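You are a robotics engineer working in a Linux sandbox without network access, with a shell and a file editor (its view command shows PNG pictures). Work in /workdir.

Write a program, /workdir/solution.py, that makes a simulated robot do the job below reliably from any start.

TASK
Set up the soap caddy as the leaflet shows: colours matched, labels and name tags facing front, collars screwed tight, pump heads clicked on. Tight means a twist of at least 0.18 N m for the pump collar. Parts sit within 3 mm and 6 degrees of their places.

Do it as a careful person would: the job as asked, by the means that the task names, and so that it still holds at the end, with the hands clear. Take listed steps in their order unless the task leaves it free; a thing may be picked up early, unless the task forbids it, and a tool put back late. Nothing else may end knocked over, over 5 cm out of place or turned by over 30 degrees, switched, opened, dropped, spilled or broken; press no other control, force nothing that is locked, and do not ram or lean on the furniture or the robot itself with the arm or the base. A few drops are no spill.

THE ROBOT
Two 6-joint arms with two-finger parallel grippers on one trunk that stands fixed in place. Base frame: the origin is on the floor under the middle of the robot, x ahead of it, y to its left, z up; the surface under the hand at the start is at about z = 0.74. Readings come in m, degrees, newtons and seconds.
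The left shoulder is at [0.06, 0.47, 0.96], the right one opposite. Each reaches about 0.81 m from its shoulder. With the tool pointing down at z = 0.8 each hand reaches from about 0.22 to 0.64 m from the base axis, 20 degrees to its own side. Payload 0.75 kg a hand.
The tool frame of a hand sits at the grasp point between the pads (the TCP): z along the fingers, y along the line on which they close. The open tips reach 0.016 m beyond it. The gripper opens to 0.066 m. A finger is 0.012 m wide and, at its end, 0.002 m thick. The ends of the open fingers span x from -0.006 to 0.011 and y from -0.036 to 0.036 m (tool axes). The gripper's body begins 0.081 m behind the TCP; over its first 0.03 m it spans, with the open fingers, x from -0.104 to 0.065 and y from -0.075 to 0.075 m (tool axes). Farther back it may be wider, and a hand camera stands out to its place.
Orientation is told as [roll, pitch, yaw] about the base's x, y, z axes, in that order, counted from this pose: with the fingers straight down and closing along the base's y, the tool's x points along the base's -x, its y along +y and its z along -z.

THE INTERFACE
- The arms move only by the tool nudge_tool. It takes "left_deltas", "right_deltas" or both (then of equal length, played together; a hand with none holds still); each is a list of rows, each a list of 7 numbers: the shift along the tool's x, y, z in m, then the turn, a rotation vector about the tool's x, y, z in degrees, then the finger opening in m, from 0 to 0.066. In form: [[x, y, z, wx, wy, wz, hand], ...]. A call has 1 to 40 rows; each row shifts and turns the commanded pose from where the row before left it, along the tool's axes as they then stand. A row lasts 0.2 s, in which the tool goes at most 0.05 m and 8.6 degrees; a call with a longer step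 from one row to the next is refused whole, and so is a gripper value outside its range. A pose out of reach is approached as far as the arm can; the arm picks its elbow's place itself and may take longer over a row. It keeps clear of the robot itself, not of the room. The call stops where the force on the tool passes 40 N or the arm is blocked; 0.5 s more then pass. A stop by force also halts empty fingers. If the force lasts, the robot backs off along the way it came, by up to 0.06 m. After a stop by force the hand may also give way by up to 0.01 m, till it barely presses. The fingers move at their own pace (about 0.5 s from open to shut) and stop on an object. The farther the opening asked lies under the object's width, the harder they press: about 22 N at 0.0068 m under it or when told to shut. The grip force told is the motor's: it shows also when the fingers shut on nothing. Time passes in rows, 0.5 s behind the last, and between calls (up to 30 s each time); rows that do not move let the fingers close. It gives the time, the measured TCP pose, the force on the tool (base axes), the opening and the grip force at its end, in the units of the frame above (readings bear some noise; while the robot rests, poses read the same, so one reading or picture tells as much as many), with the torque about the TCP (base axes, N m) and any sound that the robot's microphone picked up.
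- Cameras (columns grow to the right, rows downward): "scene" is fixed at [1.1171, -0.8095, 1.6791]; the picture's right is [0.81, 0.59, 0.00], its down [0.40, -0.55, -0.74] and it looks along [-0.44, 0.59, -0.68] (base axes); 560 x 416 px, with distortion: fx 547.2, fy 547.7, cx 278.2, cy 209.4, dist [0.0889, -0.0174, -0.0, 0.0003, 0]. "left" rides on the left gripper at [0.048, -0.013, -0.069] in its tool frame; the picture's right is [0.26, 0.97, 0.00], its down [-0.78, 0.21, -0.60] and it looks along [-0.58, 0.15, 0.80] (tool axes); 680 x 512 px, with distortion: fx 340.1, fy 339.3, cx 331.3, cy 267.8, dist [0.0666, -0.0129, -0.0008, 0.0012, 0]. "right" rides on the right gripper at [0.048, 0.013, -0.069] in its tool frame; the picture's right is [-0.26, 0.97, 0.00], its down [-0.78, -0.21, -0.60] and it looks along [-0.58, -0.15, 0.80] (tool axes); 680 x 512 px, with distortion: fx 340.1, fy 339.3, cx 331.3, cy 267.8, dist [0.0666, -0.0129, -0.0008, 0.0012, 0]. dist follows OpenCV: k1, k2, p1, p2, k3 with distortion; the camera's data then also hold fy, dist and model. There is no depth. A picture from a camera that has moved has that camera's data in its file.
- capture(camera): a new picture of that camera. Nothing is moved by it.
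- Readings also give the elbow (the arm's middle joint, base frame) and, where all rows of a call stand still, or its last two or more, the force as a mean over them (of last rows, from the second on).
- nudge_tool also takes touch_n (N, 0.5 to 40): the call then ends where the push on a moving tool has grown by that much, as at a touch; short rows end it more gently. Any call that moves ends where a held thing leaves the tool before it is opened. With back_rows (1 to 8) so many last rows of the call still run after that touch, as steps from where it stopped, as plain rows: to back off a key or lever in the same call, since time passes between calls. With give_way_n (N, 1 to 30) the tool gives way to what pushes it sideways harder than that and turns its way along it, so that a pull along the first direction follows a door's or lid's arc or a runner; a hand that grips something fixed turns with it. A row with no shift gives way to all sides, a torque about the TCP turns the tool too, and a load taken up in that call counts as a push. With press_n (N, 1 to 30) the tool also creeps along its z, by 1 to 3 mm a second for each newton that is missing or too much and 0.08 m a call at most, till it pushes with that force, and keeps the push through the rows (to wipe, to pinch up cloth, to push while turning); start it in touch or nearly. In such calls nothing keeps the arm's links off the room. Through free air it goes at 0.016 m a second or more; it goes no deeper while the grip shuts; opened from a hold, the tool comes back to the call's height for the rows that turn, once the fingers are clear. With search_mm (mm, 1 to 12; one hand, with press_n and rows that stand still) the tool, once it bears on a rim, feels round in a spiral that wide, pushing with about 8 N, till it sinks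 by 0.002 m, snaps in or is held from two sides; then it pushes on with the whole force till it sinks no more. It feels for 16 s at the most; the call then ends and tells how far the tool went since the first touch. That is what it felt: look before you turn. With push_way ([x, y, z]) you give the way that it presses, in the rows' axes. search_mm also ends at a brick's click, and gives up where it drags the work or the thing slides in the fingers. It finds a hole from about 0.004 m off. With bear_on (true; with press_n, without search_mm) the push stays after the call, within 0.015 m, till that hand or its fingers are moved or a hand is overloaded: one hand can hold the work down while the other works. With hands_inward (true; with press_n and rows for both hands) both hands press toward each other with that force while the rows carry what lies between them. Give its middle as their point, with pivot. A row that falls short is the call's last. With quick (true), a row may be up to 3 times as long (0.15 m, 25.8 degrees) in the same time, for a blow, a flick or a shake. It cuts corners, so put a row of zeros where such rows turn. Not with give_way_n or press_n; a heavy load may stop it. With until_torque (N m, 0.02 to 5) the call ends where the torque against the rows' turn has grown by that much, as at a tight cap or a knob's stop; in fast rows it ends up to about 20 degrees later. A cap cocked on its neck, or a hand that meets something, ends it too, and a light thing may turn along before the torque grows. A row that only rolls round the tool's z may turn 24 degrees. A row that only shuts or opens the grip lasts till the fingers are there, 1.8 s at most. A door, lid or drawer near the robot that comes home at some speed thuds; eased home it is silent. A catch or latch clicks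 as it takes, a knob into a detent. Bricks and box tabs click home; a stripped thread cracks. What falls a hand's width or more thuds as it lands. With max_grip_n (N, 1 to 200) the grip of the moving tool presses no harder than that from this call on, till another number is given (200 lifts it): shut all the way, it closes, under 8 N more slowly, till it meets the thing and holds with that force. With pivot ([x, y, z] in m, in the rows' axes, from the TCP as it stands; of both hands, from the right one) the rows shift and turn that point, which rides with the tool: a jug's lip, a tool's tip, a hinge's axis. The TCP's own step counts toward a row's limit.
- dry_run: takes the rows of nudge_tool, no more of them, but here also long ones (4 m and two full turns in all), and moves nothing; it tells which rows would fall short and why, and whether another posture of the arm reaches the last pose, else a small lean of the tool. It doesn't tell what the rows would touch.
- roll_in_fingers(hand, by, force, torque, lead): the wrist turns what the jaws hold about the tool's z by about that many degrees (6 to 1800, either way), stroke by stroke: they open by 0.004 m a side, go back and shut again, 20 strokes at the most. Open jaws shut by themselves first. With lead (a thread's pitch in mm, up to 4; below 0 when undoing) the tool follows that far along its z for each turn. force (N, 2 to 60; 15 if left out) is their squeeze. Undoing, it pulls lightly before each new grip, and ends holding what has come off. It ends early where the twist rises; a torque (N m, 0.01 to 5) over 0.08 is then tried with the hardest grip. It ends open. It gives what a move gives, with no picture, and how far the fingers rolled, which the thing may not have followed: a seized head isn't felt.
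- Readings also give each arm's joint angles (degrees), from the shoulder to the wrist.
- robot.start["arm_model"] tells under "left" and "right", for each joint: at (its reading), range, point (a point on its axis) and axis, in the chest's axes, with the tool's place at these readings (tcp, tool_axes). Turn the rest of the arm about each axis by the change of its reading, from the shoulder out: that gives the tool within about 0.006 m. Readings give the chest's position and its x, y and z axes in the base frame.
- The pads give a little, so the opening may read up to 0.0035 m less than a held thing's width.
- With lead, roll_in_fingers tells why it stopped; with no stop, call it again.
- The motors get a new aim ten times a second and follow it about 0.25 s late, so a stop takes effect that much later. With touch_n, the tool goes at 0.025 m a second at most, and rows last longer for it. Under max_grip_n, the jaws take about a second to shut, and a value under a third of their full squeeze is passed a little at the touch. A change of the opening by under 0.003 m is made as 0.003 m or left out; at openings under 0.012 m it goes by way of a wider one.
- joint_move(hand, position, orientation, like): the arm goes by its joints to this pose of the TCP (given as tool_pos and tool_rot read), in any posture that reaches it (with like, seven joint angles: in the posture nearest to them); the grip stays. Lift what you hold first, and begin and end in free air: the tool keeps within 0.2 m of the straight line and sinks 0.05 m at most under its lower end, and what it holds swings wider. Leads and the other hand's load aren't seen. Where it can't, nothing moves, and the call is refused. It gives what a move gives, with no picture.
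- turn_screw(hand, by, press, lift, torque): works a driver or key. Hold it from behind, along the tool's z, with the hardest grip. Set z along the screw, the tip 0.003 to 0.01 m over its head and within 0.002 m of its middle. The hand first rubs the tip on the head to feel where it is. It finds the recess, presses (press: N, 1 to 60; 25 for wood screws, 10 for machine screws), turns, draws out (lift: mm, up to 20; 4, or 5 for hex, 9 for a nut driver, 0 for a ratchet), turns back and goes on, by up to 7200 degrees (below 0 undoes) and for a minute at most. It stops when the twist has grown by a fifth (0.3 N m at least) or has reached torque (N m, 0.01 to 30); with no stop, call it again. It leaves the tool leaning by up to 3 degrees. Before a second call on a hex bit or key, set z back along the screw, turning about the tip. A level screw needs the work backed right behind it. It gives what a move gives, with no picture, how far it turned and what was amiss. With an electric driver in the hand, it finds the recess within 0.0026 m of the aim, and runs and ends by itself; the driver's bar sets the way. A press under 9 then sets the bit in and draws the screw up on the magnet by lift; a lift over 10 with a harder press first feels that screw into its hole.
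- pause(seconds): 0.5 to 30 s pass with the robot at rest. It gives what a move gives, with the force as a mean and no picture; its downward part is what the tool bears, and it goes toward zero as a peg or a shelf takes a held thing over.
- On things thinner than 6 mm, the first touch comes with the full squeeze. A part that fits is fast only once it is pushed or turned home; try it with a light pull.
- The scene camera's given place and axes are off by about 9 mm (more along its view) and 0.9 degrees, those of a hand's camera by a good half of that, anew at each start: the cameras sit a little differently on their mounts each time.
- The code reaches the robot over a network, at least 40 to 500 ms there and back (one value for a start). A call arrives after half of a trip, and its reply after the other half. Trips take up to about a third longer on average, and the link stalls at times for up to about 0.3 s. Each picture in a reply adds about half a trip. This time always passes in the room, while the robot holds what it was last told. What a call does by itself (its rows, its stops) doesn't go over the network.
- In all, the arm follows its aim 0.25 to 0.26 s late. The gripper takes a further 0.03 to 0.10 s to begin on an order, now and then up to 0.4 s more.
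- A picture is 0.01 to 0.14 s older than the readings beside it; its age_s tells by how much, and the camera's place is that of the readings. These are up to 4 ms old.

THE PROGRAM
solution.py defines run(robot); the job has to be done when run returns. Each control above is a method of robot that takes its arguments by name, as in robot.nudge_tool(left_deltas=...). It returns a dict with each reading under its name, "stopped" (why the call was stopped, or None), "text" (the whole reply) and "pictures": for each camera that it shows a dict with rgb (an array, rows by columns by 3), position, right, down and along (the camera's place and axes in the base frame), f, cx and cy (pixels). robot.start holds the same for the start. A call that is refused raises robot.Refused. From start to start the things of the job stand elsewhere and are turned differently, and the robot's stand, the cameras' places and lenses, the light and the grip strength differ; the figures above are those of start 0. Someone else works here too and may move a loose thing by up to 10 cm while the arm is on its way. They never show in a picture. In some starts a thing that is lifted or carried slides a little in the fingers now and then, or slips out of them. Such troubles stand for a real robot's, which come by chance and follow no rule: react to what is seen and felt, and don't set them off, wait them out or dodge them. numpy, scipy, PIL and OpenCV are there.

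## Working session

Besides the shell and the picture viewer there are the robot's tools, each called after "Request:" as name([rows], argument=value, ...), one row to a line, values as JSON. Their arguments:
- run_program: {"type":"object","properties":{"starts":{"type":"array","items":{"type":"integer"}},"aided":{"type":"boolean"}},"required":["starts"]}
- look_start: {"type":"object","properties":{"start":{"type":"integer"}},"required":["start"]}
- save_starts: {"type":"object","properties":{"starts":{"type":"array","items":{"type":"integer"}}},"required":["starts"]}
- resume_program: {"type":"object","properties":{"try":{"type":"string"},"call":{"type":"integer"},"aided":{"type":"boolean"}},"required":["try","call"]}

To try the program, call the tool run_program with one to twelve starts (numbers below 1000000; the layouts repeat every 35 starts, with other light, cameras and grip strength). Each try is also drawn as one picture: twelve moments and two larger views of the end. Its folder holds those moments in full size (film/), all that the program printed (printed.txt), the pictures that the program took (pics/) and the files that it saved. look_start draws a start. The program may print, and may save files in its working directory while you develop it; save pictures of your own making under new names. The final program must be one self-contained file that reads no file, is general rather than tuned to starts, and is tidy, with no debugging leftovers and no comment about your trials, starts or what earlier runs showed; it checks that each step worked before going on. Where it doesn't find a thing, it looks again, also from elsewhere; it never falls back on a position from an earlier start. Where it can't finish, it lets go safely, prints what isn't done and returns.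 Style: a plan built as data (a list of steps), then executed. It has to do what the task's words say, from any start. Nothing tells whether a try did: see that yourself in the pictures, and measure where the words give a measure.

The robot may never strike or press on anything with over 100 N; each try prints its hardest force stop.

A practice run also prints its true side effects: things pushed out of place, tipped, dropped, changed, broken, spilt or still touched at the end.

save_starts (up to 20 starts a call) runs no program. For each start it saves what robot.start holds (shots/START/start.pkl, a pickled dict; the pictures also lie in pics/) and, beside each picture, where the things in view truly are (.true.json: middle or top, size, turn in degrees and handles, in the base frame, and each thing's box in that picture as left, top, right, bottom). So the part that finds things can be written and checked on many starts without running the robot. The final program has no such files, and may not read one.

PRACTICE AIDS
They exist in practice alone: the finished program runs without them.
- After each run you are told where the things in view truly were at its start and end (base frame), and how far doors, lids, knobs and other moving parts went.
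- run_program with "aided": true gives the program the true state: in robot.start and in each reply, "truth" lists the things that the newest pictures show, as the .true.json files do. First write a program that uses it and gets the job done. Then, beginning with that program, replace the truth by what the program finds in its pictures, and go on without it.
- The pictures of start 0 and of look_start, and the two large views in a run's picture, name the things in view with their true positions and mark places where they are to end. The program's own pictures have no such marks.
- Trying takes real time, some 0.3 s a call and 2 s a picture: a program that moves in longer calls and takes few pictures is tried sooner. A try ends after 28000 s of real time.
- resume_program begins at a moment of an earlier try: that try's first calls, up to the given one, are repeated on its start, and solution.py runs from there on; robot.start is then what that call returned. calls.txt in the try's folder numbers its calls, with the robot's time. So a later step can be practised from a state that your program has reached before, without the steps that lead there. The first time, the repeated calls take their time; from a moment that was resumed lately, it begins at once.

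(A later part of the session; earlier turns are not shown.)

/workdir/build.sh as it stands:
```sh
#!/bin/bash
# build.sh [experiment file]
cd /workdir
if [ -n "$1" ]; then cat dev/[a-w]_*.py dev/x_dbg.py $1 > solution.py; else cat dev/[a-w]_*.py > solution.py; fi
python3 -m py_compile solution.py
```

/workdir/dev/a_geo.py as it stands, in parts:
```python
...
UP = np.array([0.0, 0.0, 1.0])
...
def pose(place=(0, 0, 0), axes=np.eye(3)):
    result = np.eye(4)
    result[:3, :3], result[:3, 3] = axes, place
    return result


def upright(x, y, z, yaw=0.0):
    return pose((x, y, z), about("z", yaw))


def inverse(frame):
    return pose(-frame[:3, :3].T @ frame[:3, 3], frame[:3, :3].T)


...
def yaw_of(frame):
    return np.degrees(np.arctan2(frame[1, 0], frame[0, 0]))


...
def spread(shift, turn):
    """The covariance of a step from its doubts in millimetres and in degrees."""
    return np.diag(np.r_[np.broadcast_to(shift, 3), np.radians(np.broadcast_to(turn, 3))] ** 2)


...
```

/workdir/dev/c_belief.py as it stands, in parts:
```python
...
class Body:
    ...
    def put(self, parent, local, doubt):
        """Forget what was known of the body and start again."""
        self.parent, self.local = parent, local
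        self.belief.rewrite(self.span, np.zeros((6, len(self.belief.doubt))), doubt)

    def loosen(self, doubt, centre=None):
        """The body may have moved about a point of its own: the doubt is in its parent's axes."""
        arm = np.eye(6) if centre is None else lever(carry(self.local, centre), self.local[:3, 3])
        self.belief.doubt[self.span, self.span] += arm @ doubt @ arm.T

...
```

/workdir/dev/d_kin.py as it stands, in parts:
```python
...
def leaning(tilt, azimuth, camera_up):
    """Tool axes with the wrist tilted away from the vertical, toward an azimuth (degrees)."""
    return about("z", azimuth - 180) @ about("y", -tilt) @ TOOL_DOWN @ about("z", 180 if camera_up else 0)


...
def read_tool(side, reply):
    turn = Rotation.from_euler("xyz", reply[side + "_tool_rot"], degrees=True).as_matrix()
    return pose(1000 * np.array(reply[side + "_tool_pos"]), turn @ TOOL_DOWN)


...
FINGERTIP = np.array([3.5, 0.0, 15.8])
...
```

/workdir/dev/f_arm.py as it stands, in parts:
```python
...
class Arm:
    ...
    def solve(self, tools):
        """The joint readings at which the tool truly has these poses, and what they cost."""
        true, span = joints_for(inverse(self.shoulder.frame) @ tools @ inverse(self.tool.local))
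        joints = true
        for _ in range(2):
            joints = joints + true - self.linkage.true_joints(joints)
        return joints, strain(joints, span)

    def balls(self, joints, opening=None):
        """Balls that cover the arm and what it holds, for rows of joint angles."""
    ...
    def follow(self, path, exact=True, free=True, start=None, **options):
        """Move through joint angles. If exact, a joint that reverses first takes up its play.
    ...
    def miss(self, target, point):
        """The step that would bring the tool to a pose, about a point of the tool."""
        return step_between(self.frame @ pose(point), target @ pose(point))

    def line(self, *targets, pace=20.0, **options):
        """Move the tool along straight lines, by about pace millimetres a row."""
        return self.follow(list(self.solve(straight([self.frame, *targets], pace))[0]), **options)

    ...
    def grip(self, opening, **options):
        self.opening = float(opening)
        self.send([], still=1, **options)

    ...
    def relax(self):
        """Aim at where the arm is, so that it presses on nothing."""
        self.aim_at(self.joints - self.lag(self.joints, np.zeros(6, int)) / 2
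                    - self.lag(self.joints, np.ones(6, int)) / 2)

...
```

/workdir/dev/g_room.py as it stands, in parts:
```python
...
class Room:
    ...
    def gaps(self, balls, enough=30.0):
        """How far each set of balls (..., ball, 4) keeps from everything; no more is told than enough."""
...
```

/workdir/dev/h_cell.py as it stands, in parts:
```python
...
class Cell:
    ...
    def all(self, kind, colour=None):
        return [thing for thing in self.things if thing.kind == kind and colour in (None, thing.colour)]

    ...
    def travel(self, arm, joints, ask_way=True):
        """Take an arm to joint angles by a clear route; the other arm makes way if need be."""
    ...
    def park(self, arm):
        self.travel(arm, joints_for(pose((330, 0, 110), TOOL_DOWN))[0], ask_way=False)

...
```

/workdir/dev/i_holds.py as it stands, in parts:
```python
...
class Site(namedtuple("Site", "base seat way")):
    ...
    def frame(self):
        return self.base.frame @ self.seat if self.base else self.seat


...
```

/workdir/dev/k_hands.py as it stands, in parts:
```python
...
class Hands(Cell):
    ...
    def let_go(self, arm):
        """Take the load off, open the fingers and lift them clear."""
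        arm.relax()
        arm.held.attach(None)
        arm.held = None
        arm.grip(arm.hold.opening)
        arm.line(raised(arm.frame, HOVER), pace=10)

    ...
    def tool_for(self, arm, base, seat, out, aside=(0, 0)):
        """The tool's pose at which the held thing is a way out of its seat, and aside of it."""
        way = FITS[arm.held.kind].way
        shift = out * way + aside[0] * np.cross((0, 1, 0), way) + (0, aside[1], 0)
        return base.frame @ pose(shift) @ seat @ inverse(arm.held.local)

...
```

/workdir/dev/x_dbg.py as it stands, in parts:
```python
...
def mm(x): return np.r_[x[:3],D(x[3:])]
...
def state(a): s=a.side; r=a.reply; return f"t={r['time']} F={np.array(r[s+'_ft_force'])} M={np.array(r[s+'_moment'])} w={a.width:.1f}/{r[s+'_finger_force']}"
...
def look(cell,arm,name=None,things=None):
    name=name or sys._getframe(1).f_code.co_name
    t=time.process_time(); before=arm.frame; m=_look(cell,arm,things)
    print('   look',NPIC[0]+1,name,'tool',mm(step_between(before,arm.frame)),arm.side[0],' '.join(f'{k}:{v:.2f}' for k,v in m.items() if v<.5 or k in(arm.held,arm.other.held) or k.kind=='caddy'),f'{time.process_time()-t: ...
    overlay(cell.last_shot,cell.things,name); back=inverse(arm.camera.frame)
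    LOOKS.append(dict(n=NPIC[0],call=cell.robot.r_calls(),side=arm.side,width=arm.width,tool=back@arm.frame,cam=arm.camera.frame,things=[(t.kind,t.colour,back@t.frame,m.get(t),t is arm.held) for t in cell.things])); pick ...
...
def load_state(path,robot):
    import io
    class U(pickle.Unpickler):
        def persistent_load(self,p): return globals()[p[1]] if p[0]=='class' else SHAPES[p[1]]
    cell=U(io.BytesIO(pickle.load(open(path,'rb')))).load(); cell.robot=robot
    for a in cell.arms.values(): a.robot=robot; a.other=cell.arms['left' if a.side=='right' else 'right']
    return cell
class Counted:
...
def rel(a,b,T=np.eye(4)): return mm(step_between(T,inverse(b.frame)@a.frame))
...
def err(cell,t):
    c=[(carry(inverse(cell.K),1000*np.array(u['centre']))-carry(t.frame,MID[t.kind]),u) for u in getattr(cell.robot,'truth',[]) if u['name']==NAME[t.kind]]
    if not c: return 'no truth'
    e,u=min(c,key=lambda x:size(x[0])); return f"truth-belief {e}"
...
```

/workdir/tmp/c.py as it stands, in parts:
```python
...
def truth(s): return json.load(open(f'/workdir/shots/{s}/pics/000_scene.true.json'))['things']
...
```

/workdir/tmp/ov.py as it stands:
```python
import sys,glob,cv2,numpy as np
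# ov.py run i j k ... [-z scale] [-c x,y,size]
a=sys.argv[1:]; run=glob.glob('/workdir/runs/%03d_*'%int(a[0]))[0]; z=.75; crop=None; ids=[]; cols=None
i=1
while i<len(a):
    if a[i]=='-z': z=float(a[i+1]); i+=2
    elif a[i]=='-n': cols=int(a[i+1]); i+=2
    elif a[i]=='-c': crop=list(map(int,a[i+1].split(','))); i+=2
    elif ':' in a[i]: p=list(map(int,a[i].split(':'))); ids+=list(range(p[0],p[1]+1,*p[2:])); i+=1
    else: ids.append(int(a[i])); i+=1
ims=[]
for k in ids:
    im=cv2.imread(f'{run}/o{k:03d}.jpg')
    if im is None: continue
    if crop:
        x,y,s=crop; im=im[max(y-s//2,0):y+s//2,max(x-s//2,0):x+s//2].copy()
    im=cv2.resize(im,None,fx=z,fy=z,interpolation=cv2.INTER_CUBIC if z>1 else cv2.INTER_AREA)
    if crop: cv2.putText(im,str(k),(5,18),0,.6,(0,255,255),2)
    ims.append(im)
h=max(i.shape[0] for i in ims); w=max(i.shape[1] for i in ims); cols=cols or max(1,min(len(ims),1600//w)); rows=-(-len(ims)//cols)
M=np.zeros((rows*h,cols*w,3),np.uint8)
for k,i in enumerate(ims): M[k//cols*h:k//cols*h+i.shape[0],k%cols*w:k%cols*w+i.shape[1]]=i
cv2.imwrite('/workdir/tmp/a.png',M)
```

Request:
resume_program(try="034_start7", call=306, aided=true)

```text
start 7: the program ran to its end; ended at 741 s after 68 calls; force stops 0; side effects: none; picture: runs/035_start7/film.png
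truly, at the start (base frame, m): square pump bottle middle [0.429, -0.317, 0.803], turned 98.0 degrees; name tag middle [0.524, -0.232, 0.762], turned 90.0 degrees; dip tube pump middle [0.41, 0.191, 0.819], turned 90.0 degrees; lock clip middle [0.605, -0.403, 0.75], turned 90.0 degrees; square pump bottle middle [0.429, -0.232, 0.803], turned 84.0 degrees; name tag middle [0.523, -0.402, 0.762], turned 90.0 degrees; dip tube pump middle [0.41, 0.263, 0.819], turned 90.0 degrees; lock clip middle [0.606, -0.318, 0.75], turned 90.0 degrees; square pump bottle middle [0.428, -0.402, 0.803], turned 94.0 degrees; name tag middle [0.524, -0.317, 0.762], turned 90.0 degrees; dip tube pump middle [0.411, 0.335, 0.819], turned 90.0 degrees; lock clip middle [0.606, -0.233, 0.75], turned 90.0 degrees; pump collar middle [0.507, 0.178, 0.752], turned 90.0 degrees; press-on pump head middle [0.6, 0.181, 0.754], turned 105.0 degrees; pump collar middle [0.507, 0.263, 0.752], turned 90.0 degrees; press-on pump head middle [0.601, 0.26, 0.754], turned 80.0 degrees
truly, at the end (base frame, m): square pump bottle middle [0.423, -0.103, 0.807], turned 87.0 degrees; name tag middle [0.468, -0.105, 0.778], turned 87.0 degrees; dip tube pump middle [0.424, -0.103, 0.827], turned 147.0 degrees; lock clip middle [0.606, -0.403, 0.75], turned 90.0 degrees; square pump bottle middle [0.426, -0.031, 0.807], turned 87.0 degrees; name tag middle [0.471, -0.033, 0.778], turned 87.0 degrees; dip tube pump middle [0.426, -0.031, 0.827], turned 110.0 degrees; lock clip middle [0.607, -0.318, 0.75], turned 90.0 degrees; square pump bottle middle [0.429, 0.041, 0.807], turned 87.0 degrees; name tag middle [0.475, 0.039, 0.778], turned 87.0 degrees; dip tube pump middle [0.43, 0.041, 0.827], turned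 -92.0 degrees; lock clip middle [0.607, -0.233, 0.75], turned 90.0 degrees; pump collar middle [0.426, -0.031, 0.864], turned -48.0 degrees; press-on pump head middle [0.599, 0.181, 0.754], turned 105.0 degrees; pump collar middle [0.507, 0.263, 0.752], turned 90.0 degrees; press-on pump head middle [0.6, 0.26, 0.754], turned 80.0 degrees
6  0.16  0.02 -0.   -0.  ] r caddy:0.35 0.1s
3 collar [ -0.48  -0.6  115.55] truth-belief [ 1.96  0.81 -3.46] [[0.43, -0.032, 0.868], [0.507, 0.263, 0.752]]
   miss [-1.06  1.36 -6.02  0.52  0.34 -0.01]
4 gripped t=663.6 F=[-3.2  7.  -0.1] M=[-0.1  -0.14 -0.04] w=29.5/26.4
      ! 665.2 ['stopped in row 4 (left hand): the torque grew by the amount asked; the commanded pose is now the measured one']
4 turned False 0.5654644845781434 t=665.2 F=[-3.5  7.5 -0.7] M=[-0.03 -0.03 -0.04] w=29.5/27.2 [-4.25 -0.62 -9.5 ]
   look 8 run tool [-0.05 -0.03  0.09 -0.    0.01 -0.01] r caddy:0.35 0.1s
4 collar [ -0.48  -0.6  115.55] truth-belief [ 0.96  0.8  -3.46] [[0.429, -0.032, 0.868], [0.507, 0.263, 0.752]]
   miss [ 0.9  -1.24  0.72 -0.16 -0.06 -0.23]
5 gripped t=671.2 F=[-3.9  7.5 -0.6] M=[-0.05 -0.08 -0.05] w=30.5/26.8
5 turned True 134.65449704966116 t=681.4 F=[-2.8  3.1  3.3] M=[0.1  0.09 0.07] w=30.0/27.5 [-0.3   0.11  1.37]
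   look 9 run tool [-0.03  0.06  0.06  0.   -0.01  0.02] r caddy:0.48 0.1s
5 collar [ -0.48  -0.6  115.55] truth-belief [ 0.96  0.76 -5.47] [[0.429, -0.032, 0.866], [0.507, 0.263, 0.752]]
   miss [-1.31 -2.04  1.08 -0.46 -0.06 -0.33]
6 gripped t=692.3 F=[-3.   4.4 -0.5] M=[-0.21 -0.18 -0.02] w=30.7/26.7
6 turned True 135.07272012712912 t=701.5 F=[-6.7  6.2 -0.9] M=[-0.02 -0.14  0.07] w=30.2/27.0 [-0.7  -1.15  4.77]
   look 10 run tool [-0.03  0.    0.04 -0.01 -0.    0.01] r caddy:0.51 0.1s
6 collar [ -0.48  -0.61 115.55] truth-belief [ 0.96  0.73 -6.48] [[0.429, -0.032, 0.865], [0.507, 0.263, 0.752]]
   miss [ 0.69 -0.94  2.4  -0.67 -0.14  0.17]
7 gripped t=712.2 F=[ 3.8 -6.7  6.8] M=[0.09 0.06 0.07] w=31.1/26.1
7 turned True 132.36485745488187 t=719.6 F=[-6.7  4.8  0.2] M=[-0.03 -0.19  0.33] w=30.0/23.7 [-1.   -1.88  3.65]
   look 11 run tool [-0.1   0.01  0.03 -0.01  0.02  0.01] r caddy:0.57 0.1s
7 collar [ -0.47  -0.61 115.55] truth-belief [ 0.96  0.69 -7.49] [[0.429, -0.032, 0.864], [0.507, 0.263, 0.752]]
   miss [ 1.02 -1.43  2.22 -0.46 -0.18 -0.14]
8 gripped t=730.0 F=[-1.2  0.5  4.4] M=[ 0.11 -0.09  0.07] w=30.9/27.5
      ! 734.6 ['stopped in row 14 (left hand): the held thing left the tool; the commanded pose is now the measured one']
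8 turned False 56.866517641098426 t=734.6 F=[ 1.4 -0.6 -2.3] M=[0.1  0.03 0.02] w=2.1/26.8 [ -5.75   2.13 -10.13]
   look 12 run tool [ 0.01  0.    0.03  0.01  0.   -0.01] r caddy:0.35 0.1s
8 collar [ -0.47  -0.61 115.55] truth-belief [-2.05  1.67 -7.49] [[0.426, -0.031, 0.864], [0.507, 0.263, 0.752]]
```

```bash
cd /workdir; cat runs/035_start7/printed.txt | cut -c1-230; python3 tmp/ov.py 35 1:12 -z .55
```

```text
   look 1 run tool [-0.13 -0.19 -0.2  -0.03  0.04  0.02] r caddy:0.74 collar:0.91 0.3s
[-0.61 -0.09  9.41 -0.47 -0.16 -0.1 ] t=562.4 F=[ 0.3 -0.1  1.6] M=[ 0.1   0.03 -0.05] w=30.7/27.1
   look 2 run tool [-0.06 -0.11 -0.08 -0.    0.03  0.01] r caddy:0.76 0.3s
[ -0.42  -0.29 115.15  -0.18  -0.36   0.  ] truth-belief [0.99 0.31 1.02]
141 right (12, False, np.int64(305), 150, np.float64(0.27905304558826965))
137 right (18, False, np.int64(305), 150, np.float64(0.1574572921784941))
135 right (6, False, np.int64(305), 150, np.float64(0.4509233856397523))
129 right (24, False, np.int64(305), 150, np.float64(0.07778948374253143))
120 right (30, False, np.int64(305), 150, np.float64(0.03102746010049452))
113 right (0, False, np.int64(220), 150, np.float64(0.8165716104794633))
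113 right (0, True, np.int64(40), 150, np.float64(0.8165716104794633))
110 right (36, False, np.int64(305), 150, np.float64(0.017266184023968907))
103 left (30, False, np.int64(195), 135, np.float64(0.952304203974845))
101 left (24, False, np.int64(190), 125, np.float64(0.9188470278693177))
   look 3 run tool [ 0.01  1.08 -0.29  0.1  -0.05 -0.02] l caddy:0.89 0.4s
   miss [ 0.46 -0.19  2.33 -0.13  0.02  0.01]
0 gripped t=583.3 F=[-3.2  7.1  0.2] M=[-0.06 -0.09 -0.04] w=31.1/27.1
0 turned True 134.81385043572283 t=594.3 F=[-6.5  6.7  0.1] M=[-0.03 -0.04  0.07] w=30.9/26.9 [-0.37 -0.23  3.25]
   look 4 run tool [-0.52  0.19  0.37  0.05  0.08  0.02] r caddy:0.47 0.1s
0 collar [ -0.48  -0.59 115.55] truth-belief [ 0.98 -0.13 -0.45] [[0.429, -0.033, 0.871], [0.507, 0.263, 0.752]]
   miss [-1.31  2.2  -7.82  0.65  0.35 -0.06]
1 gripped t=605.0 F=[ 2.4 -7.5  3.3] M=[0.09 0.1  0.04] w=29.5/26.9
1 turned True 134.85035113160794 t=613.2 F=[-5.5  6.5  5.5] M=[-0.05  0.04  0.05] w=29.5/27.2 [-1.17  2.73 -6.08]
   look 5 run tool [-0.07 -0.26  0.29 -0.05 -0.02 -0.04] r caddy:0.40 0.1s
1 collar [ -0.48  -0.59 115.55] truth-belief [ 0.97  0.86 -1.45] [[0.429, -0.032, 0.87], [0.507, 0.263, 0.752]]
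   miss [ 1.78 -0.3   6.71 -0.34 -0.55  0.09]
2 gripped t=624.7 F=[-3.4  6.9 -0.1] M=[-0.04 -0.08 -0.03] w=30.9/26.9
2 turned True 134.0564281731635 t=634.9 F=[-7.4  6.9  0.4] M=[0.1  0.13 0.06] w=30.8/27.0 [-0.01  0.25  1.26]
   look 6 run tool [-0.03  0.11  0.16  0.03 -0.02  0.  ] r caddy:0.51 0.1s
2 collar [ -0.48  -0.6  115.55] truth-belief [ 1.97  0.82 -2.46] [[0.43, -0.032, 0.869], [0.507, 0.263, 0.752]]
   miss [-0.47  1.98 -1.55  0.33  0.   -0.42]
3 gripped t=645.7 F=[ 4.9 -8.5 -0.3] M=[0.14 0.04 0.08] w=31.2/26.8
3 turned True 134.60658151612824 t=653.2 F=[-8.   6.5 -0.4] M=[0.05 0.07 0.08] w=31.2/27.0 [ 1.1   1.45 -1.24]
   look 7 run tool [-0.07  0.06  0.16  0.02 -0.   -0.  ] r caddy:0.35 0.1s
3 collar [ -0.48  -0.6  115.55] truth-belief [ 1.96  0.81 -3.46] [[0.43, -0.032, 0.868], [0.507, 0.263, 0.752]]
   miss [-1.06  1.36 -6.02  0.52  0.34 -0.01]
4 gripped t=663.6 F=[-3.2  7.  -0.1] M=[-0.1  -0.14 -0.04] w=29.5/26.4
      ! 665.2 ['stopped in row 4 (left hand): the torque grew by the amount asked; the commanded pose is now the measured one']
4 turned False 0.5654644845781434 t=665.2 F=[-3.5  7.5 -0.7] M=[-0.03 -0.03 -0.04] w=29.5/27.2 [-4.25 -0.62 -9.5 ]
   look 8 run tool [-0.05 -0.03  0.09 -0.    0.01 -0.01] r caddy:0.35 0.1s
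4 collar [ -0.48  -0.6  115.55] truth-belief [ 0.96  0.8  -3.46] [[0.429, -0.032, 0.868], [0.507, 0.263, 0.752]]
   miss [ 0.9  -1.24  0.72 -0.16 -0.06 -0.23]
5 gripped t=671.2 F=[-3.9  7.5 -0.6] M=[-0.05 -0.08 -0.05] w=30.5/26.8
5 turned True 134.65449704966116 t=681.4 F=[-2.8  3.1  3.3] M=[0.1  0.09 0.07] w=30.0/27.5 [-0.3   0.11  1.37]
   look 9 run tool [-0.03  0.06  0.06  0.   -0.01  0.02] r caddy:0.48 0.1s
5 collar [ -0.48  -0.6  115.55] truth-belief [ 0.96  0.76 -5.47] [[0.429, -0.032, 0.866], [0.507, 0.263, 0.752]]
   miss [-1.31 -2.04  1.08 -0.46 -0.06 -0.33]
6 gripped t=692.3 F=[-3.   4.4 -0.5] M=[-0.21 -0.18 -0.02] w=30.7/26.7
6 turned True 135.07272012712912 t=701.5 F=[-6.7  6.2 -0.9] M=[-0.02 -0.14  0.07] w=30.2/27.0 [-0.7  -1.15  4.77]
   look 10 run tool [-0.03  0.    0.04 -0.01 -0.    0.01] r caddy:0.51 0.1s
6 collar [ -0.48  -0.61 115.55] truth-belief [ 0.96  0.73 -6.48] [[0.429, -0.032, 0.865], [0.507, 0.263, 0.752]]
   miss [ 0.69 -0.94  2.4  -0.67 -0.14  0.17]
7 gripped t=712.2 F=[ 3.8 -6.7  6.8] M=[0.09 0.06 0.07] w=31.1/26.1
7 turned True 132.36485745488187 t=719.6 F=[-6.7  4.8  0.2] M=[-0.03 -0.19  0.33] w=30.0/23.7 [-1.   -1.88  3.65]
   look 11 run tool [-0.1   0.01  0.03 -0.01  0.02  0.01] r caddy:0.57 0.1s
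7 collar [ -0.47  -0.61 115.55] truth-belief [ 0.96  0.69 -7.49] [[0.429, -0.032, 0.864], [0.507, 0.263, 0.752]]
   miss [ 1.02 -1.43  2.22 -0.46 -0.18 -0.14]
8 gripped t=730.0 F=[-1.2  0.5  4.4] M=[ 0.11 -0.09  0.07] w=30.9/27.5
      ! 734.6 ['stopped in row 14 (left hand): the held thing left the tool; the commanded pose is now the measured one']
8 turned False 56.866517641098426 t=734.6 F=[ 1.4 -0.6 -2.3] M=[0.1  0.03 0.02] w=2.1/26.8 [ -5.75   2.13 -10.13]
   look 12 run tool [ 0.01  0.    0.03  0.01  0.   -0.01] r caddy:0.35 0.1s
8 collar [ -0.47  -0.61 115.55] truth-belief [-2.05  1.67 -7.49] [[0.426, -0.031, 0.864], [0.507, 0.263, 0.752]]
```

View /workdir/tmp/a.png

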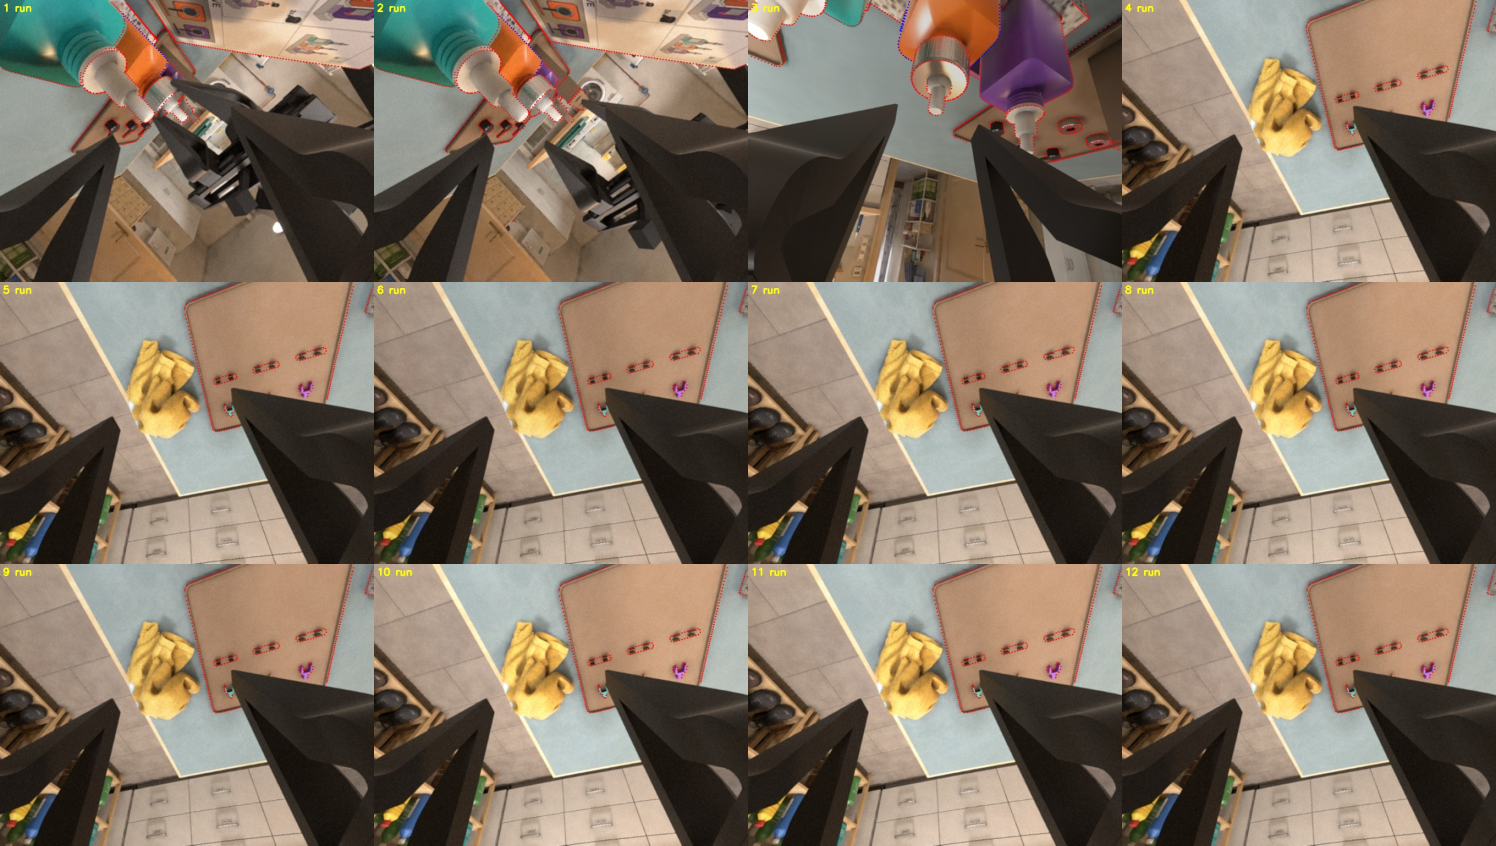

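```bash
cd /workdir; cat > exp/e25.py <<'E'
def arcs(cell,collar,frame,most=180):
    room=cell.room(without=[collar]); out=[]
    az=np.arange(715,-5,-5)
    for arm in cell.arms.values():
        for lean,up in itertools.product(range(0,55,6),(False,True)):
            tools=np.array([pose(np.array((0,0,8))-ax@(FINGERTIP-4*UP),ax) for ax in (leaning(lean,a,up) for a in az[:72])])
            j,c=arm.solve(pose(frame[:3,3])@tools); ok=np.isfinite(c)
            if not ok.any(): continue
            c[ok]+=np.where(room.gaps(arm.balls(j[ok],42),enough=3.)>0,0,np.inf)
            c=np.r_[c,c]; j=np.r_[j,j]; tools=np.r_[tools,tools]
            best=None
            for s in range(72):
                e=s
                while np.isfinite(c[e]) and e-s<most//5 and np.isfinite(c[e+1]) and np.abs(j[e+1]-j[e]).max()<.3: e+=1
                if e>s:
                    k=(e-s)*5/ (1+0.5*c[s:e+1].mean()+(lean/60)**2)
                    if best is None or k>best[0]: best=(k,arm,lean,up,az[s]%360,(e-s)*5,c[s:e+1].max(),tools[s:e+1])
            if best: out.append(best)
    out.sort(key=lambda o:-o[0]); return out
def tw(A): return np.array(A.reply[A.side+'_moment'])@-(read_tool(A.side,A.reply)[:3,2])
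def run(robot):
    robot=Counted(robot); robot.calls=306; cell=load_state('/workdir/runs/034_start7/scollar.pkl',robot); R=cell.arms['right']; L=cell.arms['left']
    A=L; t=A.held; b=cell.all('bottle','orange')[0]; seat=upright(0,0,107,yaw_of(inverse(b.frame)@t.frame))
    for out in (25,14,8):
        A.line(cell.tool_for(A,b,seat,out),pace=4,free=out>20)
    cell.let_go(A); t.put(b,upright(0,0,115.5),spread((.5,.5,1),(1,1,0)))
    x=arcs(cell,t,t.frame)[0]; print(x[1].side,x[2:7]); A=x[1]; tools=x[7]; A.opening=42.
    P=lambda dz=0: pose(t.frame[:3,3]+dz*UP)
    cell.park(L)
    cell.travel(A,A.solve(P(35)@tools[0])[0]); cell.look(A); A.line(P()@tools[0],pace=8); turned=0; fine=0
    for k in range(7):
        print('   miss',mm(A.miss(P()@tools[0],FINGERTIP)))
        A.grip(0); print(k,'gripped',state(A))
        path=A.solve(np.array([P(-1-3.175/72*i)@T for i,T in enumerate(tools)]))[0]; y0=yaw_of(A.frame)
        i=0
        while i<len(path)-1:
            n=min(max(1,(800-turned)//5),len(path)-1-i)
            A.follow(list(path[i+1:i+1+n]),free=False,start=path[i]); i+=n; turned+=5*n
            print(k,turned,f'lag {(5*i-(y0-yaw_of(A.frame))+180)%360-180:.1f} twist {tw(A):.2f}',state(A),mm(A.miss(P(-3.175/72*i)@tools[i],FINGERTIP))[:3])
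            if turned>1150: break
        A.relax(); A.grip(42); t.local=upright(0,0,max(107.5,115.5-3.175*turned/360))
        A.follow(list(A.solve(P()@tools[:i+1])[0][::-1]))
        t.loosen(spread((.3,.3,1),(.3,.3,0))); cell.look(A); print(k,'collar',rel(t,b)[:3],err(cell,t),[(u['centre'],u.get('turn_deg',u.get('turn'))) for u in robot.truth if 'collar' in u['name']][:1])
        if turned>1150: break
    print(robot.truth[0])
E
./build.sh exp/e25.py
```

```text
(no output)
```

Request:
resume_program(try="034_start7", call=306, aided=true)

```text
start 7: the program crashed; ended at 791 s after 122 calls; force stops 0; side effects: sc collar0 is still touched; picture: runs/036_start7/film.png
truly, at the start (base frame, m): square pump bottle middle [0.429, -0.317, 0.803], turned 98.0 degrees; name tag middle [0.524, -0.232, 0.762], turned 90.0 degrees; dip tube pump middle [0.41, 0.191, 0.819], turned 90.0 degrees; lock clip middle [0.605, -0.403, 0.75], turned 90.0 degrees; square pump bottle middle [0.429, -0.232, 0.803], turned 84.0 degrees; name tag middle [0.523, -0.402, 0.762], turned 90.0 degrees; dip tube pump middle [0.41, 0.263, 0.819], turned 90.0 degrees; lock clip middle [0.606, -0.318, 0.75], turned 90.0 degrees; square pump bottle middle [0.428, -0.402, 0.803], turned 94.0 degrees; name tag middle [0.524, -0.317, 0.762], turned 90.0 degrees; dip tube pump middle [0.411, 0.335, 0.819], turned 90.0 degrees; lock clip middle [0.606, -0.233, 0.75], turned 90.0 degrees; pump collar middle [0.507, 0.178, 0.752], turned 90.0 degrees; press-on pump head middle [0.6, 0.181, 0.754], turned 105.0 degrees; pump collar middle [0.507, 0.263, 0.752], turned 90.0 degrees; press-on pump head middle [0.601, 0.26, 0.754], turned 80.0 degrees
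truly, at the end (base frame, m): square pump bottle middle [0.425, -0.111, 0.807], turned 93.0 degrees; name tag middle [0.47, -0.109, 0.778], turned 93.0 degrees; dip tube pump middle [0.425, -0.111, 0.827], turned 154.0 degrees; lock clip middle [0.606, -0.403, 0.75], turned 90.0 degrees; square pump bottle middle [0.419, -0.042, 0.81], turned 93.0 degrees; name tag middle [0.467, -0.037, 0.778], turned 93.0 degrees; dip tube pump middle [0.418, -0.043, 0.83], turned 125.0 degrees; lock clip middle [0.607, -0.318, 0.75], turned 90.0 degrees; square pump bottle middle [0.418, 0.033, 0.807], turned 93.0 degrees; name tag middle [0.463, 0.034, 0.778], turned 93.0 degrees; dip tube pump middle [0.418, 0.033, 0.827], turned -88.0 degrees; lock clip middle [0.607, -0.233, 0.75], turned 90.0 degrees; pump collar middle [0.416, -0.046, 0.866], turned -48.0 degrees; press-on pump head middle [0.599, 0.181, 0.754], turned 105.0 degrees; pump collar middle [0.507, 0.263, 0.752], turned 90.0 degrees; press-on pump head middle [0.6, 0.26, 0.754], turned 80.0 degrees
3 -0.03  0.  ] w=30.8/27.1
6 1085 lag 0.5 twist 0.04 t=775.4 F=[6.6 7.  1.6] M=[-0.23  0.09  0.09] w=30.4/27.9 [ 0.86 -1.03  1.73]
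6 1090 lag 0.6 twist 0.06 t=776.8 F=[8.1 6.2 1.5] M=[-0.21  0.16  0.12] w=29.8/27.3 [ 0.43 -1.05  1.76]
6 1095 lag 2.5 twist 0.27 t=778.0 F=[5.5 6.6 2.1] M=[-0.17  0.13  0.32] w=29.5/26.9 [ 1.15 -2.18  1.79]
6 1100 lag 3.4 twist 0.47 t=779.1 F=[6.3 6.3 2. ] M=[-0.11  0.17  0.52] w=30.0/27.3 [ 1.59 -2.93  1.85]
6 1105 lag 2.8 twist 0.37 t=780.3 F=[ 6.3  8.3 -0.3] M=[-0.08  0.11  0.4 ] w=30.2/27.2 [ 2.35 -4.21  1.69]
6 1110 lag 2.2 twist 0.28 t=781.5 F=[7.4 9.5 0.5] M=[-0.05  0.12  0.31] w=30.7/26.6 [ 3.38 -4.4   1.16]
6 1115 lag 0.6 twist 0.08 t=782.6 F=[6.8 8.5 0.3] M=[-0.03  0.08  0.1 ] w=29.5/26.2 [ 2.47 -4.65  0.41]
6 1120 lag 1.4 twist 0.18 t=783.8 F=[7.2 9.3 0.5] M=[-0.03  0.15  0.21] w=29.1/26.9 [ 2.56 -4.9   0.12]
6 1125 lag 1.8 twist 0.22 t=785.0 F=[ 3.1  5.3 -1.2] M=[ 0.08 -0.03  0.21] w=29.0/27.0 [ 2.63 -5.86 -0.05]
6 1130 lag 1.4 twist 0.16 t=786.2 F=[ 4.4  7.8 -1.5] M=[ 0.11 -0.07  0.15] w=28.1/27.0 [ 2.52 -6.97 -0.22]
6 1135 lag 0.2 twist -0.05 t=787.4 F=[ 8.6 11.4  0.8] M=[-0.02  0.04 -0.04] w=25.6/26.7 [ 2.45 -8.12 -0.89]
6 1140 lag 0.8 twist 0.01 t=788.5 F=[ 8.5 12.3 -0.2] M=[-0.01  0.    0.01] w=24.5/26.6 [ 1.82 -9.11 -1.28]
6 1145 lag 1.0 twist 0.08 t=789.7 F=[ 5.4  9.9 -1.8] M=[ 0.13 -0.17  0.05] w=23.5/27.2 [ 2.06 -9.01 -1.63]
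      ! 791.3 ['stopped in row 2 (right hand): the held thing left the tool; the commanded pose is now the measured one']
Traceback (most recent call last):
  File "solution.py", line 1720, in run
    A.follow(list(path[i+1:i+1+n]),free=False,start=path[i]); i+=n; turned+=5*n
    ~~~~~~~~^^^^^^^^^^^^^^^^^^^^^^^^^^^^^^^^^^^^^^^^^^^^^^^^
  File "solution.py", line 871, in follow
    arrived = self.send(aims, still=int(exact), **options)
  File "solution.py", line 852, in send
    if not self.check(may_stop="until_torque" in options):
           ~~~~~~~~~~^^^^^^^^^^^^^^^^^^^^^^^^^^^^^^^^^^^^
  File "solution.py", line 832, in check
    raise Trouble(f"the {self.side} arm was held up: {self.reply['stopped'] or 'out of reach'}")
<run_path>.Trouble: the right arm was held up: stopped in row 2 (right hand): the held thing left the tool; the commanded pose is now the measured one
```

```bash
cd /workdir; cat runs/036_start7/printed.txt | cut -c1-200; python3 tmp/ov.py 36 1:12 -z .55
```

```text
right (12, False, np.int64(320), 180, np.float64(0.6932731821010581))
   look 1 run tool [-0.61 -0.96 -1.07 -0.27  0.05  0.02] r caddy:0.87 0.3s
   miss [ 1.09 -2.14  1.43 -0.4   0.12  0.09]
0 gripped t=581.7 F=[ 5.4  5.6 -0.1] M=[-0.14  0.02  0.01] w=30.4/26.5
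0 180 lag -0.1 twist 0.02 t=590.2 F=[-4.9 -8.1  0.6] M=[ 0.09 -0.15  0.06] w=30.2/27.3 [ 1.63 -0.36 -0.49]
   look 2 run tool [ 0.13 -0.26 -0.01 -0.11 -0.14  0.  ] r caddy:0.73 orange bottle:0.49 0.2s
0 collar [  0.47  -1.15 114.73] truth-belief [-0.02  1.12 -0.62] [([0.429, -0.032, 0.87], None)]
   miss [ 1.31 -0.46 -1.23  0.11  0.26  0.3 ]
1 gripped t=605.1 F=[-0.3 -1.9  0.9] M=[-0.01  0.13  0.  ] w=30.7/27.1
1 360 lag 0.1 twist 0.00 t=613.8 F=[-4.5 -6.5  0.5] M=[ 0.15 -0.16  0.05] w=30.2/27.4 [ 0.91 -0.34 -1.32]
   look 3 run tool [-0.11 -0.08 -0.17 -0.09 -0.05 -0.05] r caddy:0.78 pump:0.42 0.5s
1 collar [  0.44  -0.94 113.18] truth-belief [-0.05  0.98 -0.1 ] [([0.429, -0.032, 0.869], None)]
   miss [ 0.72  0.46  0.76  0.41 -0.23 -0.23]
2 gripped t=628.0 F=[-5.3 -5.5 -0.2] M=[ 0.17 -0.08  0.01] w=30.1/26.6
2 540 lag 0.2 twist 0.06 t=636.8 F=[-5.2 -7.1  1.9] M=[ 0.06 -0.23  0.11] w=30.0/27.2 [ 0.76 -0.26  0.84]
   look 4 run tool [ 0.16 -0.25 -0.11 -0.08 -0.07 -0.04] r caddy:0.84 0.2s
2 collar [  0.34  -0.75 111.62] truth-belief [ 0.05  0.83 -0.56] [([0.429, -0.032, 0.867], None)]
   miss [ 0.63  0.17  1.56  0.27 -0.09  0.13]
3 gripped t=651.0 F=[1.7 2.  2.2] M=[-0.15  0.03  0.04] w=30.0/27.1
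3 720 lag 0.1 twist 0.05 t=659.7 F=[-5.3 -7.   0.3] M=[-0.06 -0.13  0.07] w=30.0/26.8 [-0.07  0.13  0.58]
   look 5 run tool [-0.13 -0.26 -0.24 -0.08  0.    0.02] r caddy:0.85 0.2s
3 collar [  0.24  -0.62 110.1 ] truth-belief [ 0.12  0.71 -0.07] [([0.429, -0.032, 0.866], None)]
   miss [ 0.54 -0.7   0.96  0.12 -0.02  0.1 ]
4 gripped t=674.0 F=[-6.2 -5.5  1.8] M=[-0.03 -0.07 -0.01] w=30.0/27.0
4 800 lag -0.2 twist 0.02 t=678.5 F=[4.9 5.  0.4] M=[-0.15  0.15  0.03] w=30.0/27.2 [-0.87 -1.07  0.62]
4 805 lag 0.2 twist 0.00 t=679.7 F=[2.8 3.2 0.3] M=[0.03 0.02 0.01] w=30.0/27.2 [-1.1  -1.23  0.53]
4 810 lag 0.2 twist 0.02 t=680.9 F=[ 3.9  3.9 -0.2] M=[-0.13  0.15  0.03] w=30.0/27.1 [-0.53 -1.33  0.32]
4 815 lag -0.2 twist 0.02 t=682.3 F=[-3.  -3.6 -0.7] M=[ 0.14 -0.08  0.03] w=30.0/27.0 [-0.73 -1.12  0.19]
4 820 lag 0.1 twist 0.02 t=683.5 F=[-4.  -4.8 -0.1] M=[ 0.19 -0.12  0.03] w=30.0/26.6 [-0.73 -0.72  0.38]
4 825 lag 0.0 twist 0.00 t=684.6 F=[-3.8 -4.3  0.2] M=[ 0.2  -0.12  0.02] w=30.0/26.8 [-0.8  -0.44  0.48]
4 830 lag -0.0 twist 0.03 t=685.8 F=[-3.9 -5.1  0. ] M=[ 0.16 -0.07  0.05] w=30.0/26.3 [-0.73 -0.41  0.31]
4 835 lag 0.1 twist -0.00 t=687.0 F=[-2.4 -4.4 -0.3] M=[ 0.16 -0.06  0.02] w=30.0/26.8 [-0.67 -0.44  0.38]
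4 840 lag 0.1 twist -0.01 t=688.1 F=[-3.3 -5.7 -0.3] M=[ 0.16 -0.07  0.01] w=30.0/26.8 [-0.72 -0.39  0.34]
4 845 lag 0.0 twist 0.00 t=689.3 F=[-3.8 -5.6  0.3] M=[ 0.11 -0.08  0.02] w=30.0/27.0 [-0.81 -0.32  0.35]
4 850 lag 0.1 twist 0.02 t=690.5 F=[-3.4 -4.8  0.9] M=[ 0.25 -0.16  0.07] w=30.0/26.8 [-0.62  0.02  0.21]
4 855 lag 0.1 twist 0.01 t=691.7 F=[-3.8 -5.  -0.9] M=[ 0.17 -0.2   0.05] w=30.0/26.5 [-0.42  0.01  0.22]
4 860 lag 0.4 twist 0.04 t=692.9 F=[-4.6 -6.1  1.9] M=[ 0.02 -0.03  0.05] w=30.0/27.0 [-0.48 -0.16  0.35]
4 865 lag 0.1 twist 0.05 t=694.0 F=[-5.1 -5.8  0.9] M=[ 0.04 -0.04  0.06] w=30.0/27.1 [-0.56 -0.18  0.38]
4 870 lag 0.1 twist 0.06 t=695.2 F=[-4.7 -6.7  1.9] M=[0.   0.   0.06] w=30.0/26.7 [-0.62 -0.41  0.44]
4 875 lag 0.0 twist 0.05 t=696.4 F=[-6.  -7.6  1. ] M=[0.04 0.01 0.06] w=30.0/26.8 [-0.61 -0.57  0.39]
4 880 lag 0.1 twist 0.03 t=697.5 F=[-5.1 -6.5  2.1] M=[ 0.04 -0.04  0.04] w=30.0/27.0 [-0.47  0.04  0.44]
4 885 lag 0.2 twist 0.12 t=698.7 F=[-4.7 -7.4  2.1] M=[ 0.   -0.03  0.13] w=30.0/27.2 [-0.48 -0.4   0.52]
4 890 lag 0.3 twist 0.11 t=699.9 F=[-1.8 -1.1  5.6] M=[-0.33  0.18  0.04] w=30.0/26.8 [-0.62 -0.47  0.59]
4 895 lag 0.4 twist 0.04 t=701.1 F=[-4.9 -8.4  0.5] M=[ 0.01 -0.04  0.05] w=30.0/26.8 [-0.17 -0.3   0.47]
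4 900 lag 0.2 twist 0.09 t=702.2 F=[-4.9 -8.  -0.1] M=[ 0.   -0.21  0.13] w=30.0/27.0 [-0.21 -0.52  0.54]
   look 6 run tool [ 0.04 -0.28 -0.35 -0.08 -0.03  0.03] r caddy:0.83 0.2s
4 collar [  0.22  -0.63 108.47] truth-belief [ 0.14  0.75 -0.47] [([0.429, -0.032, 0.864], None)]
   miss [ 0.32 -0.61  1.09  0.06  0.08  0.01]
5 gripped t=716.5 F=[-4.8 -5.5  0.5] M=[-0.02 -0.1  -0.05] w=30.0/27.2
5 905 lag 0.8 twist 0.15 t=717.9 F=[6.3 5.9 1.9] M=[-0.29  0.09  0.22] w=30.0/26.9 [ 0.08 -0.56  1.  ]
5 910 lag 1.9 twist 0.30 t=719.2 F=[5.2 5.8 1.9] M=[-0.17  0.33  0.38] w=30.0/27.2 [ 0.4  -0.9   0.85]
5 915 lag 2.7 twist 0.41 t=720.4 F=[6.5 5.  2.3] M=[-0.08  0.1   0.44] w=30.1/26.5 [ 0.49 -1.08  0.87]
5 920 lag 2.2 twist 0.29 t=721.6 F=[5.2 4.9 1.2] M=[-0.1   0.06  0.32] w=30.5/27.1 [ 0.48 -1.9   0.83]
5 925 lag 2.0 twist 0.30 t=722.8 F=[5.7 6.5 1.4] M=[-0.18  0.13  0.35] w=30.8/26.8 [ 0.53 -1.86  1.01]
5 930 lag 1.5 twist 0.18 t=724.0 F=[6.3 5.6 1.9] M=[-0.07  0.14  0.21] w=30.9/27.6 [ 0.56 -1.62  1.18]
5 935 lag 0.8 twist 0.15 t=725.2 F=[ 4.5  4.9 -0.6] M=[0.03 0.06 0.16] w=30.7/26.8 [ 0.42 -1.47  1.29]
5 940 lag -0.1 twist 0.02 t=726.4 F=[5.5 5.8 0.1] M=[-0.14  0.16  0.06] w=30.1/26.8 [ 0.09 -1.31  1.62]
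5 945 lag 1.2 twist 0.15 t=727.6 F=[5.  4.8 0. ] M=[-0.07  0.1   0.17] w=29.7/26.3 [ 0.5  -2.09  1.59]
5 950 lag 2.7 twist 0.40 t=728.7 F=[6.5 5.8 1.1] M=[-0.07  0.19  0.44] w=29.7/26.4 [ 0.54 -2.63  1.61]
5 955 lag 2.3 twist 0.33 t=730.1 F=[ 4.5  3.7 -1. ] M=[ 0.03 -0.06  0.32] w=30.2/27.0 [ 0.48 -3.15  1.59]
5 960 lag 1.8 twist 0.26 t=731.2 F=[5.4 5.1 0.5] M=[0.   0.18 0.29] w=30.7/26.5 [ 0.33 -2.16  1.79]
5 965 lag 1.4 twist 0.20 t=732.4 F=[ 6.   5.9 -0.1] M=[-0.07  0.17  0.23] w=30.9/26.4 [ 0.19 -1.52  2.04]
5 970 lag 0.7 twist 0.13 t=733.6 F=[6.1 6.9 0.4] M=[-0.06  0.13  0.15] w=30.8/27.6 [ 0.54 -0.5   1.76]
5 975 lag 0.2 twist 0.06 t=734.8 F=[5.4 5.7 0.2] M=[-0.08  0.13  0.08] w=30.4/27.2 [ 0.24 -0.95  1.81]
5 980 lag -0.1 twist 0.01 t=735.9 F=[ 3.1  4.9 -1.7] M=[-0.1   0.2   0.03] w=29.8/27.1 [ 0.1  -0.76  1.86]
5 985 lag 2.2 twist 0.34 t=737.1 F=[5.4 5.1 0.3] M=[-0.07  0.16  0.36] w=29.7/26.5 [ 0.06 -1.36  1.96]
5 990 lag 3.2 twist 0.49 t=738.3 F=[ 1.9  2.6 -1.2] M=[0.09 0.   0.51] w=30.0/27.1 [ 0.01 -1.18  1.84]
5 995 lag 2.1 twist 0.35 t=739.7 F=[ 0.  -0.7  0.9] M=[0.   0.1  0.37] w=30.7/27.2 [ 0.21 -0.78  1.64]
5 1000 lag 1.8 twist 0.23 t=740.8 F=[-1.6 -2.6  0.9] M=[ 0.13 -0.02  0.25] w=30.9/27.4 [ 0.4  -0.56  1.62]
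5 1005 lag 1.2 twist 0.15 t=742.0 F=[-3.8 -5.1  0.4] M=[ 0.14 -0.04  0.17] w=30.9/26.9 [ 0.94 -0.36  1.53]
5 1010 lag 0.6 twist 0.10 t=743.4 F=[-5.1 -5.7  0. ] M=[ 0.16 -0.03  0.12] w=30.7/27.4 [1.59 0.23 1.52]
5 1015 lag -0.0 twist -0.02 t=744.5 F=[-5.  -4.9 -0.7] M=[ 0.17 -0.02  0.01] w=29.8/26.7 [1.53 0.5  1.35]
5 1020 lag 1.7 twist 0.23 t=745.7 F=[-1.  -1.4  0.9] M=[-0.15  0.16  0.21] w=29.5/25.9 [ 1.74 -0.35  1.22]
5 1025 lag 3.1 twist 0.44 t=746.9 F=[-4.9 -5.7  0.1] M=[ 0.19 -0.1   0.48] w=29.8/26.8 [ 1.68 -0.73  1.18]
5 1030 lag 2.2 twist 0.34 t=748.0 F=[-3.8 -6.   0.3] M=[ 0.19 -0.11  0.38] w=30.4/26.9 [ 1.08 -0.83  1.19]
5 1035 lag 1.9 twist 0.28 t=749.2 F=[-5.1 -7.1 -0.1] M=[0.11 0.   0.3 ] w=30.8/27.2 [ 1.5  -0.8   1.18]
5 1040 lag 1.3 twist 0.18 t=750.4 F=[-3.8 -4.7  0. ] M=[ 0.12 -0.05  0.21] w=30.9/27.4 [ 2.18 -0.61  0.99]
5 1045 lag 0.7 twist 0.11 t=751.6 F=[-5.  -5.2 -0.7] M=[ 0.17 -0.01  0.14] w=30.7/26.9 [ 1.56 -0.83  1.15]
5 1050 lag 0.2 twist 0.00 t=752.8 F=[-3.7 -5.9  0.6] M=[ 0.21 -0.03  0.04] w=30.2/26.9 [ 1.73 -0.61  1.05]
5 1055 lag 0.9 twist 0.07 t=753.9 F=[-4.1 -5.7 -0.1] M=[ 0.28 -0.11  0.13] w=29.7/25.9 [ 1.54 -0.85  0.96]
5 1060 lag 2.7 twist 0.44 t=755.1 F=[-3.9 -6.5  0.1] M=[ 0.17 -0.01  0.48] w=29.7/26.5 [ 2.13 -1.12  0.99]
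5 1065 lag 2.6 twist 0.38 t=756.3 F=[-3.6 -5.5  0. ] M=[ 0.15 -0.1   0.43] w=30.2/26.7 [ 2.1  -1.18  0.91]
5 1070 lag 2.0 twist 0.30 t=757.5 F=[-4.4 -6.6 -0.3] M=[ 0.15 -0.02  0.33] w=30.7/27.2 [ 2.76 -1.61  0.48]
5 1075 lag 1.5 twist 0.22 t=758.7 F=[-4.7 -6.9  0.4] M=[ 0.18 -0.06  0.26] w=30.9/27.3 [ 2.85 -2.08  0.43]
5 1080 lag 1.4 twist 0.18 t=759.8 F=[-6.4 -7.5  0.2] M=[ 0.09 -0.13  0.22] w=30.8/27.5 [ 3.45 -3.11  0.94]
   look 7 run tool [ 0.12 -0.08 -0.24 -0.04 -0.06  0.01] r caddy:0.81 0.2s
5 collar [  0.22  -0.74 108.43] truth-belief [ 0.14  0.91 -0.45] [([0.429, -0.032, 0.864], None)]
   miss [ 0.68 -0.24  1.03  0.14 -0.04 -0.2 ]
6 gripped t=774.0 F=[-6.8 -6.8  0.1] M=[ 0.13 -0.03  0.  ] w=30.8/27.1
6 1085 lag 0.5 twist 0.04 t=775.4 F=[6.6 7.  1.6] M=[-0.23  0.09  0.09] w=30.4/27.9 [ 0.86 -1.03  1.73]
6 1090 lag 0.6 twist 0.06 t=776.8 F=[8.1 6.2 1.5] M=[-0.21  0.16  0.12] w=29.8/27.3 [ 0.43 -1.05  1.76]
6 1095 lag 2.5 twist 0.27 t=778.0 F=[5.5 6.6 2.1] M=[-0.17  0.13  0.32] w=29.5/26.9 [ 1.15 -2.18  1.79]
6 1100 lag 3.4 twist 0.47 t=779.1 F=[6.3 6.3 2. ] M=[-0.11  0.17  0.52] w=30.0/27.3 [ 1.59 -2.93  1.85]
6 1105 lag 2.8 twist 0.37 t=780.3 F=[ 6.3  8.3 -0.3] M=[-0.08  0.11  0.4 ] w=30.2/27.2 [ 2.35 -4.21  1.69]
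6 1110 lag 2.2 twist 0.28 t=781.5 F=[7.4 9.5 0.5] M=[-0.05  0.12  0.31] w=30.7/26.6 [ 3.38 -4.4   1.16]
6 1115 lag 0.6 twist 0.08 t=782.6 F=[6.8 8.5 0.3] M=[-0.03  0.08  0.1 ] w=29.5/26.2 [ 2.47 -4.65  0.41]
6 1120 lag 1.4 twist 0.18 t=783.8 F=[7.2 9.3 0.5] M=[-0.03  0.15  0.21] w=29.1/26.9 [ 2.56 -4.9   0.12]
6 1125 lag 1.8 twist 0.22 t=785.0 F=[ 3.1  5.3 -1.2] M=[ 0.08 -0.03  0.21] w=29.0/27.0 [ 2.63 -5.86 -0.05]
6 1130 lag 1.4 twist 0.16 t=786.2 F=[ 4.4  7.8 -1.5] M=[ 0.11 -0.07  0.15] w=28.1/27.0 [ 2.52 -6.97 -0.22]
6 1135 lag 0.2 twist -0.05 t=787.4 F=[ 8.6 11.4  0.8] M=[-0.02  0.04 -0.04] w=25.6/26.7 [ 2.45 -8.12 -0.89]
6 1140 lag 0.8 twist 0.01 t=788.5 F=[ 8.5 12.3 -0.2] M=[-0.01  0.    0.01] w=24.5/26.6 [ 1.82 -9.11 -1.28]
6 1145 lag 1.0 twist 0.08 t=789.7 F=[ 5.4  9.9 -1.8] M=[ 0.13 -0.17  0.05] w=23.5/27.2 [ 2.06 -9.01 -1.63]
      ! 791.3 ['stopped in row 2 (right hand): the held thing left the tool; the commanded pose is now the measured one']
Traceback (most recent call last):
  File "solution.py", line 1720, in run
    A.follow(list(path[i+1:i+1+n]),free=False,start=path[i]); i+=n; turned+=5*n
    ~~~~~~~~^^^^^^^^^^^^^^^^^^^^^^^^^^^^^^^^^^^^^^^^^^^^^^^^
  File "solution.py", line 871, in follow
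    arrived = self.send(aims, still=int(exact), **options)
  File "solution.py", line 852, in send
    if not self.check(may_stop="until_torque" in options):
           ~~~~~~~~~~^^^^^^^^^^^^^^^^^^^^^^^^^^^^^^^^^^^^
  File "solution.py", line 832, in check
    raise Trouble(f"the {self.side} arm was held up: {self.reply['stopped'] or 'out of reach'}")
<run_path>.Trouble: the right arm was held up: stopped in row 2 (right hand): the held thing left the tool; the commanded pose is now the measured one[ WARN:0@0.026] global loadsave.cpp:275 findDecoder imread_('/workdir/runs/036_start7/o008.jpg'): can't open/read file: check file path/integrity
[ WARN:0@0.026] global loadsave.cpp:275 findDecoder imread_('/workdir/runs/036_start7/o009.jpg'): can't open/read file: check file path/integrity
[ WARN:0@0.026] global loadsave.cpp:275 findDecoder imread_('/workdir/runs/036_start7/o010.jpg'): can't open/read file: check file path/integrity
[ WARN:0@0.026] global loadsave.cpp:275 findDecoder imread_('/workdir/runs/036_start7/o011.jpg'): can't open/read file: check file path/integrity
[ WARN:0@0.026] global loadsave.cpp:275 findDecoder imread_('/workdir/runs/036_start7/o012.jpg'): can't open/read file: check file path/integrity
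```

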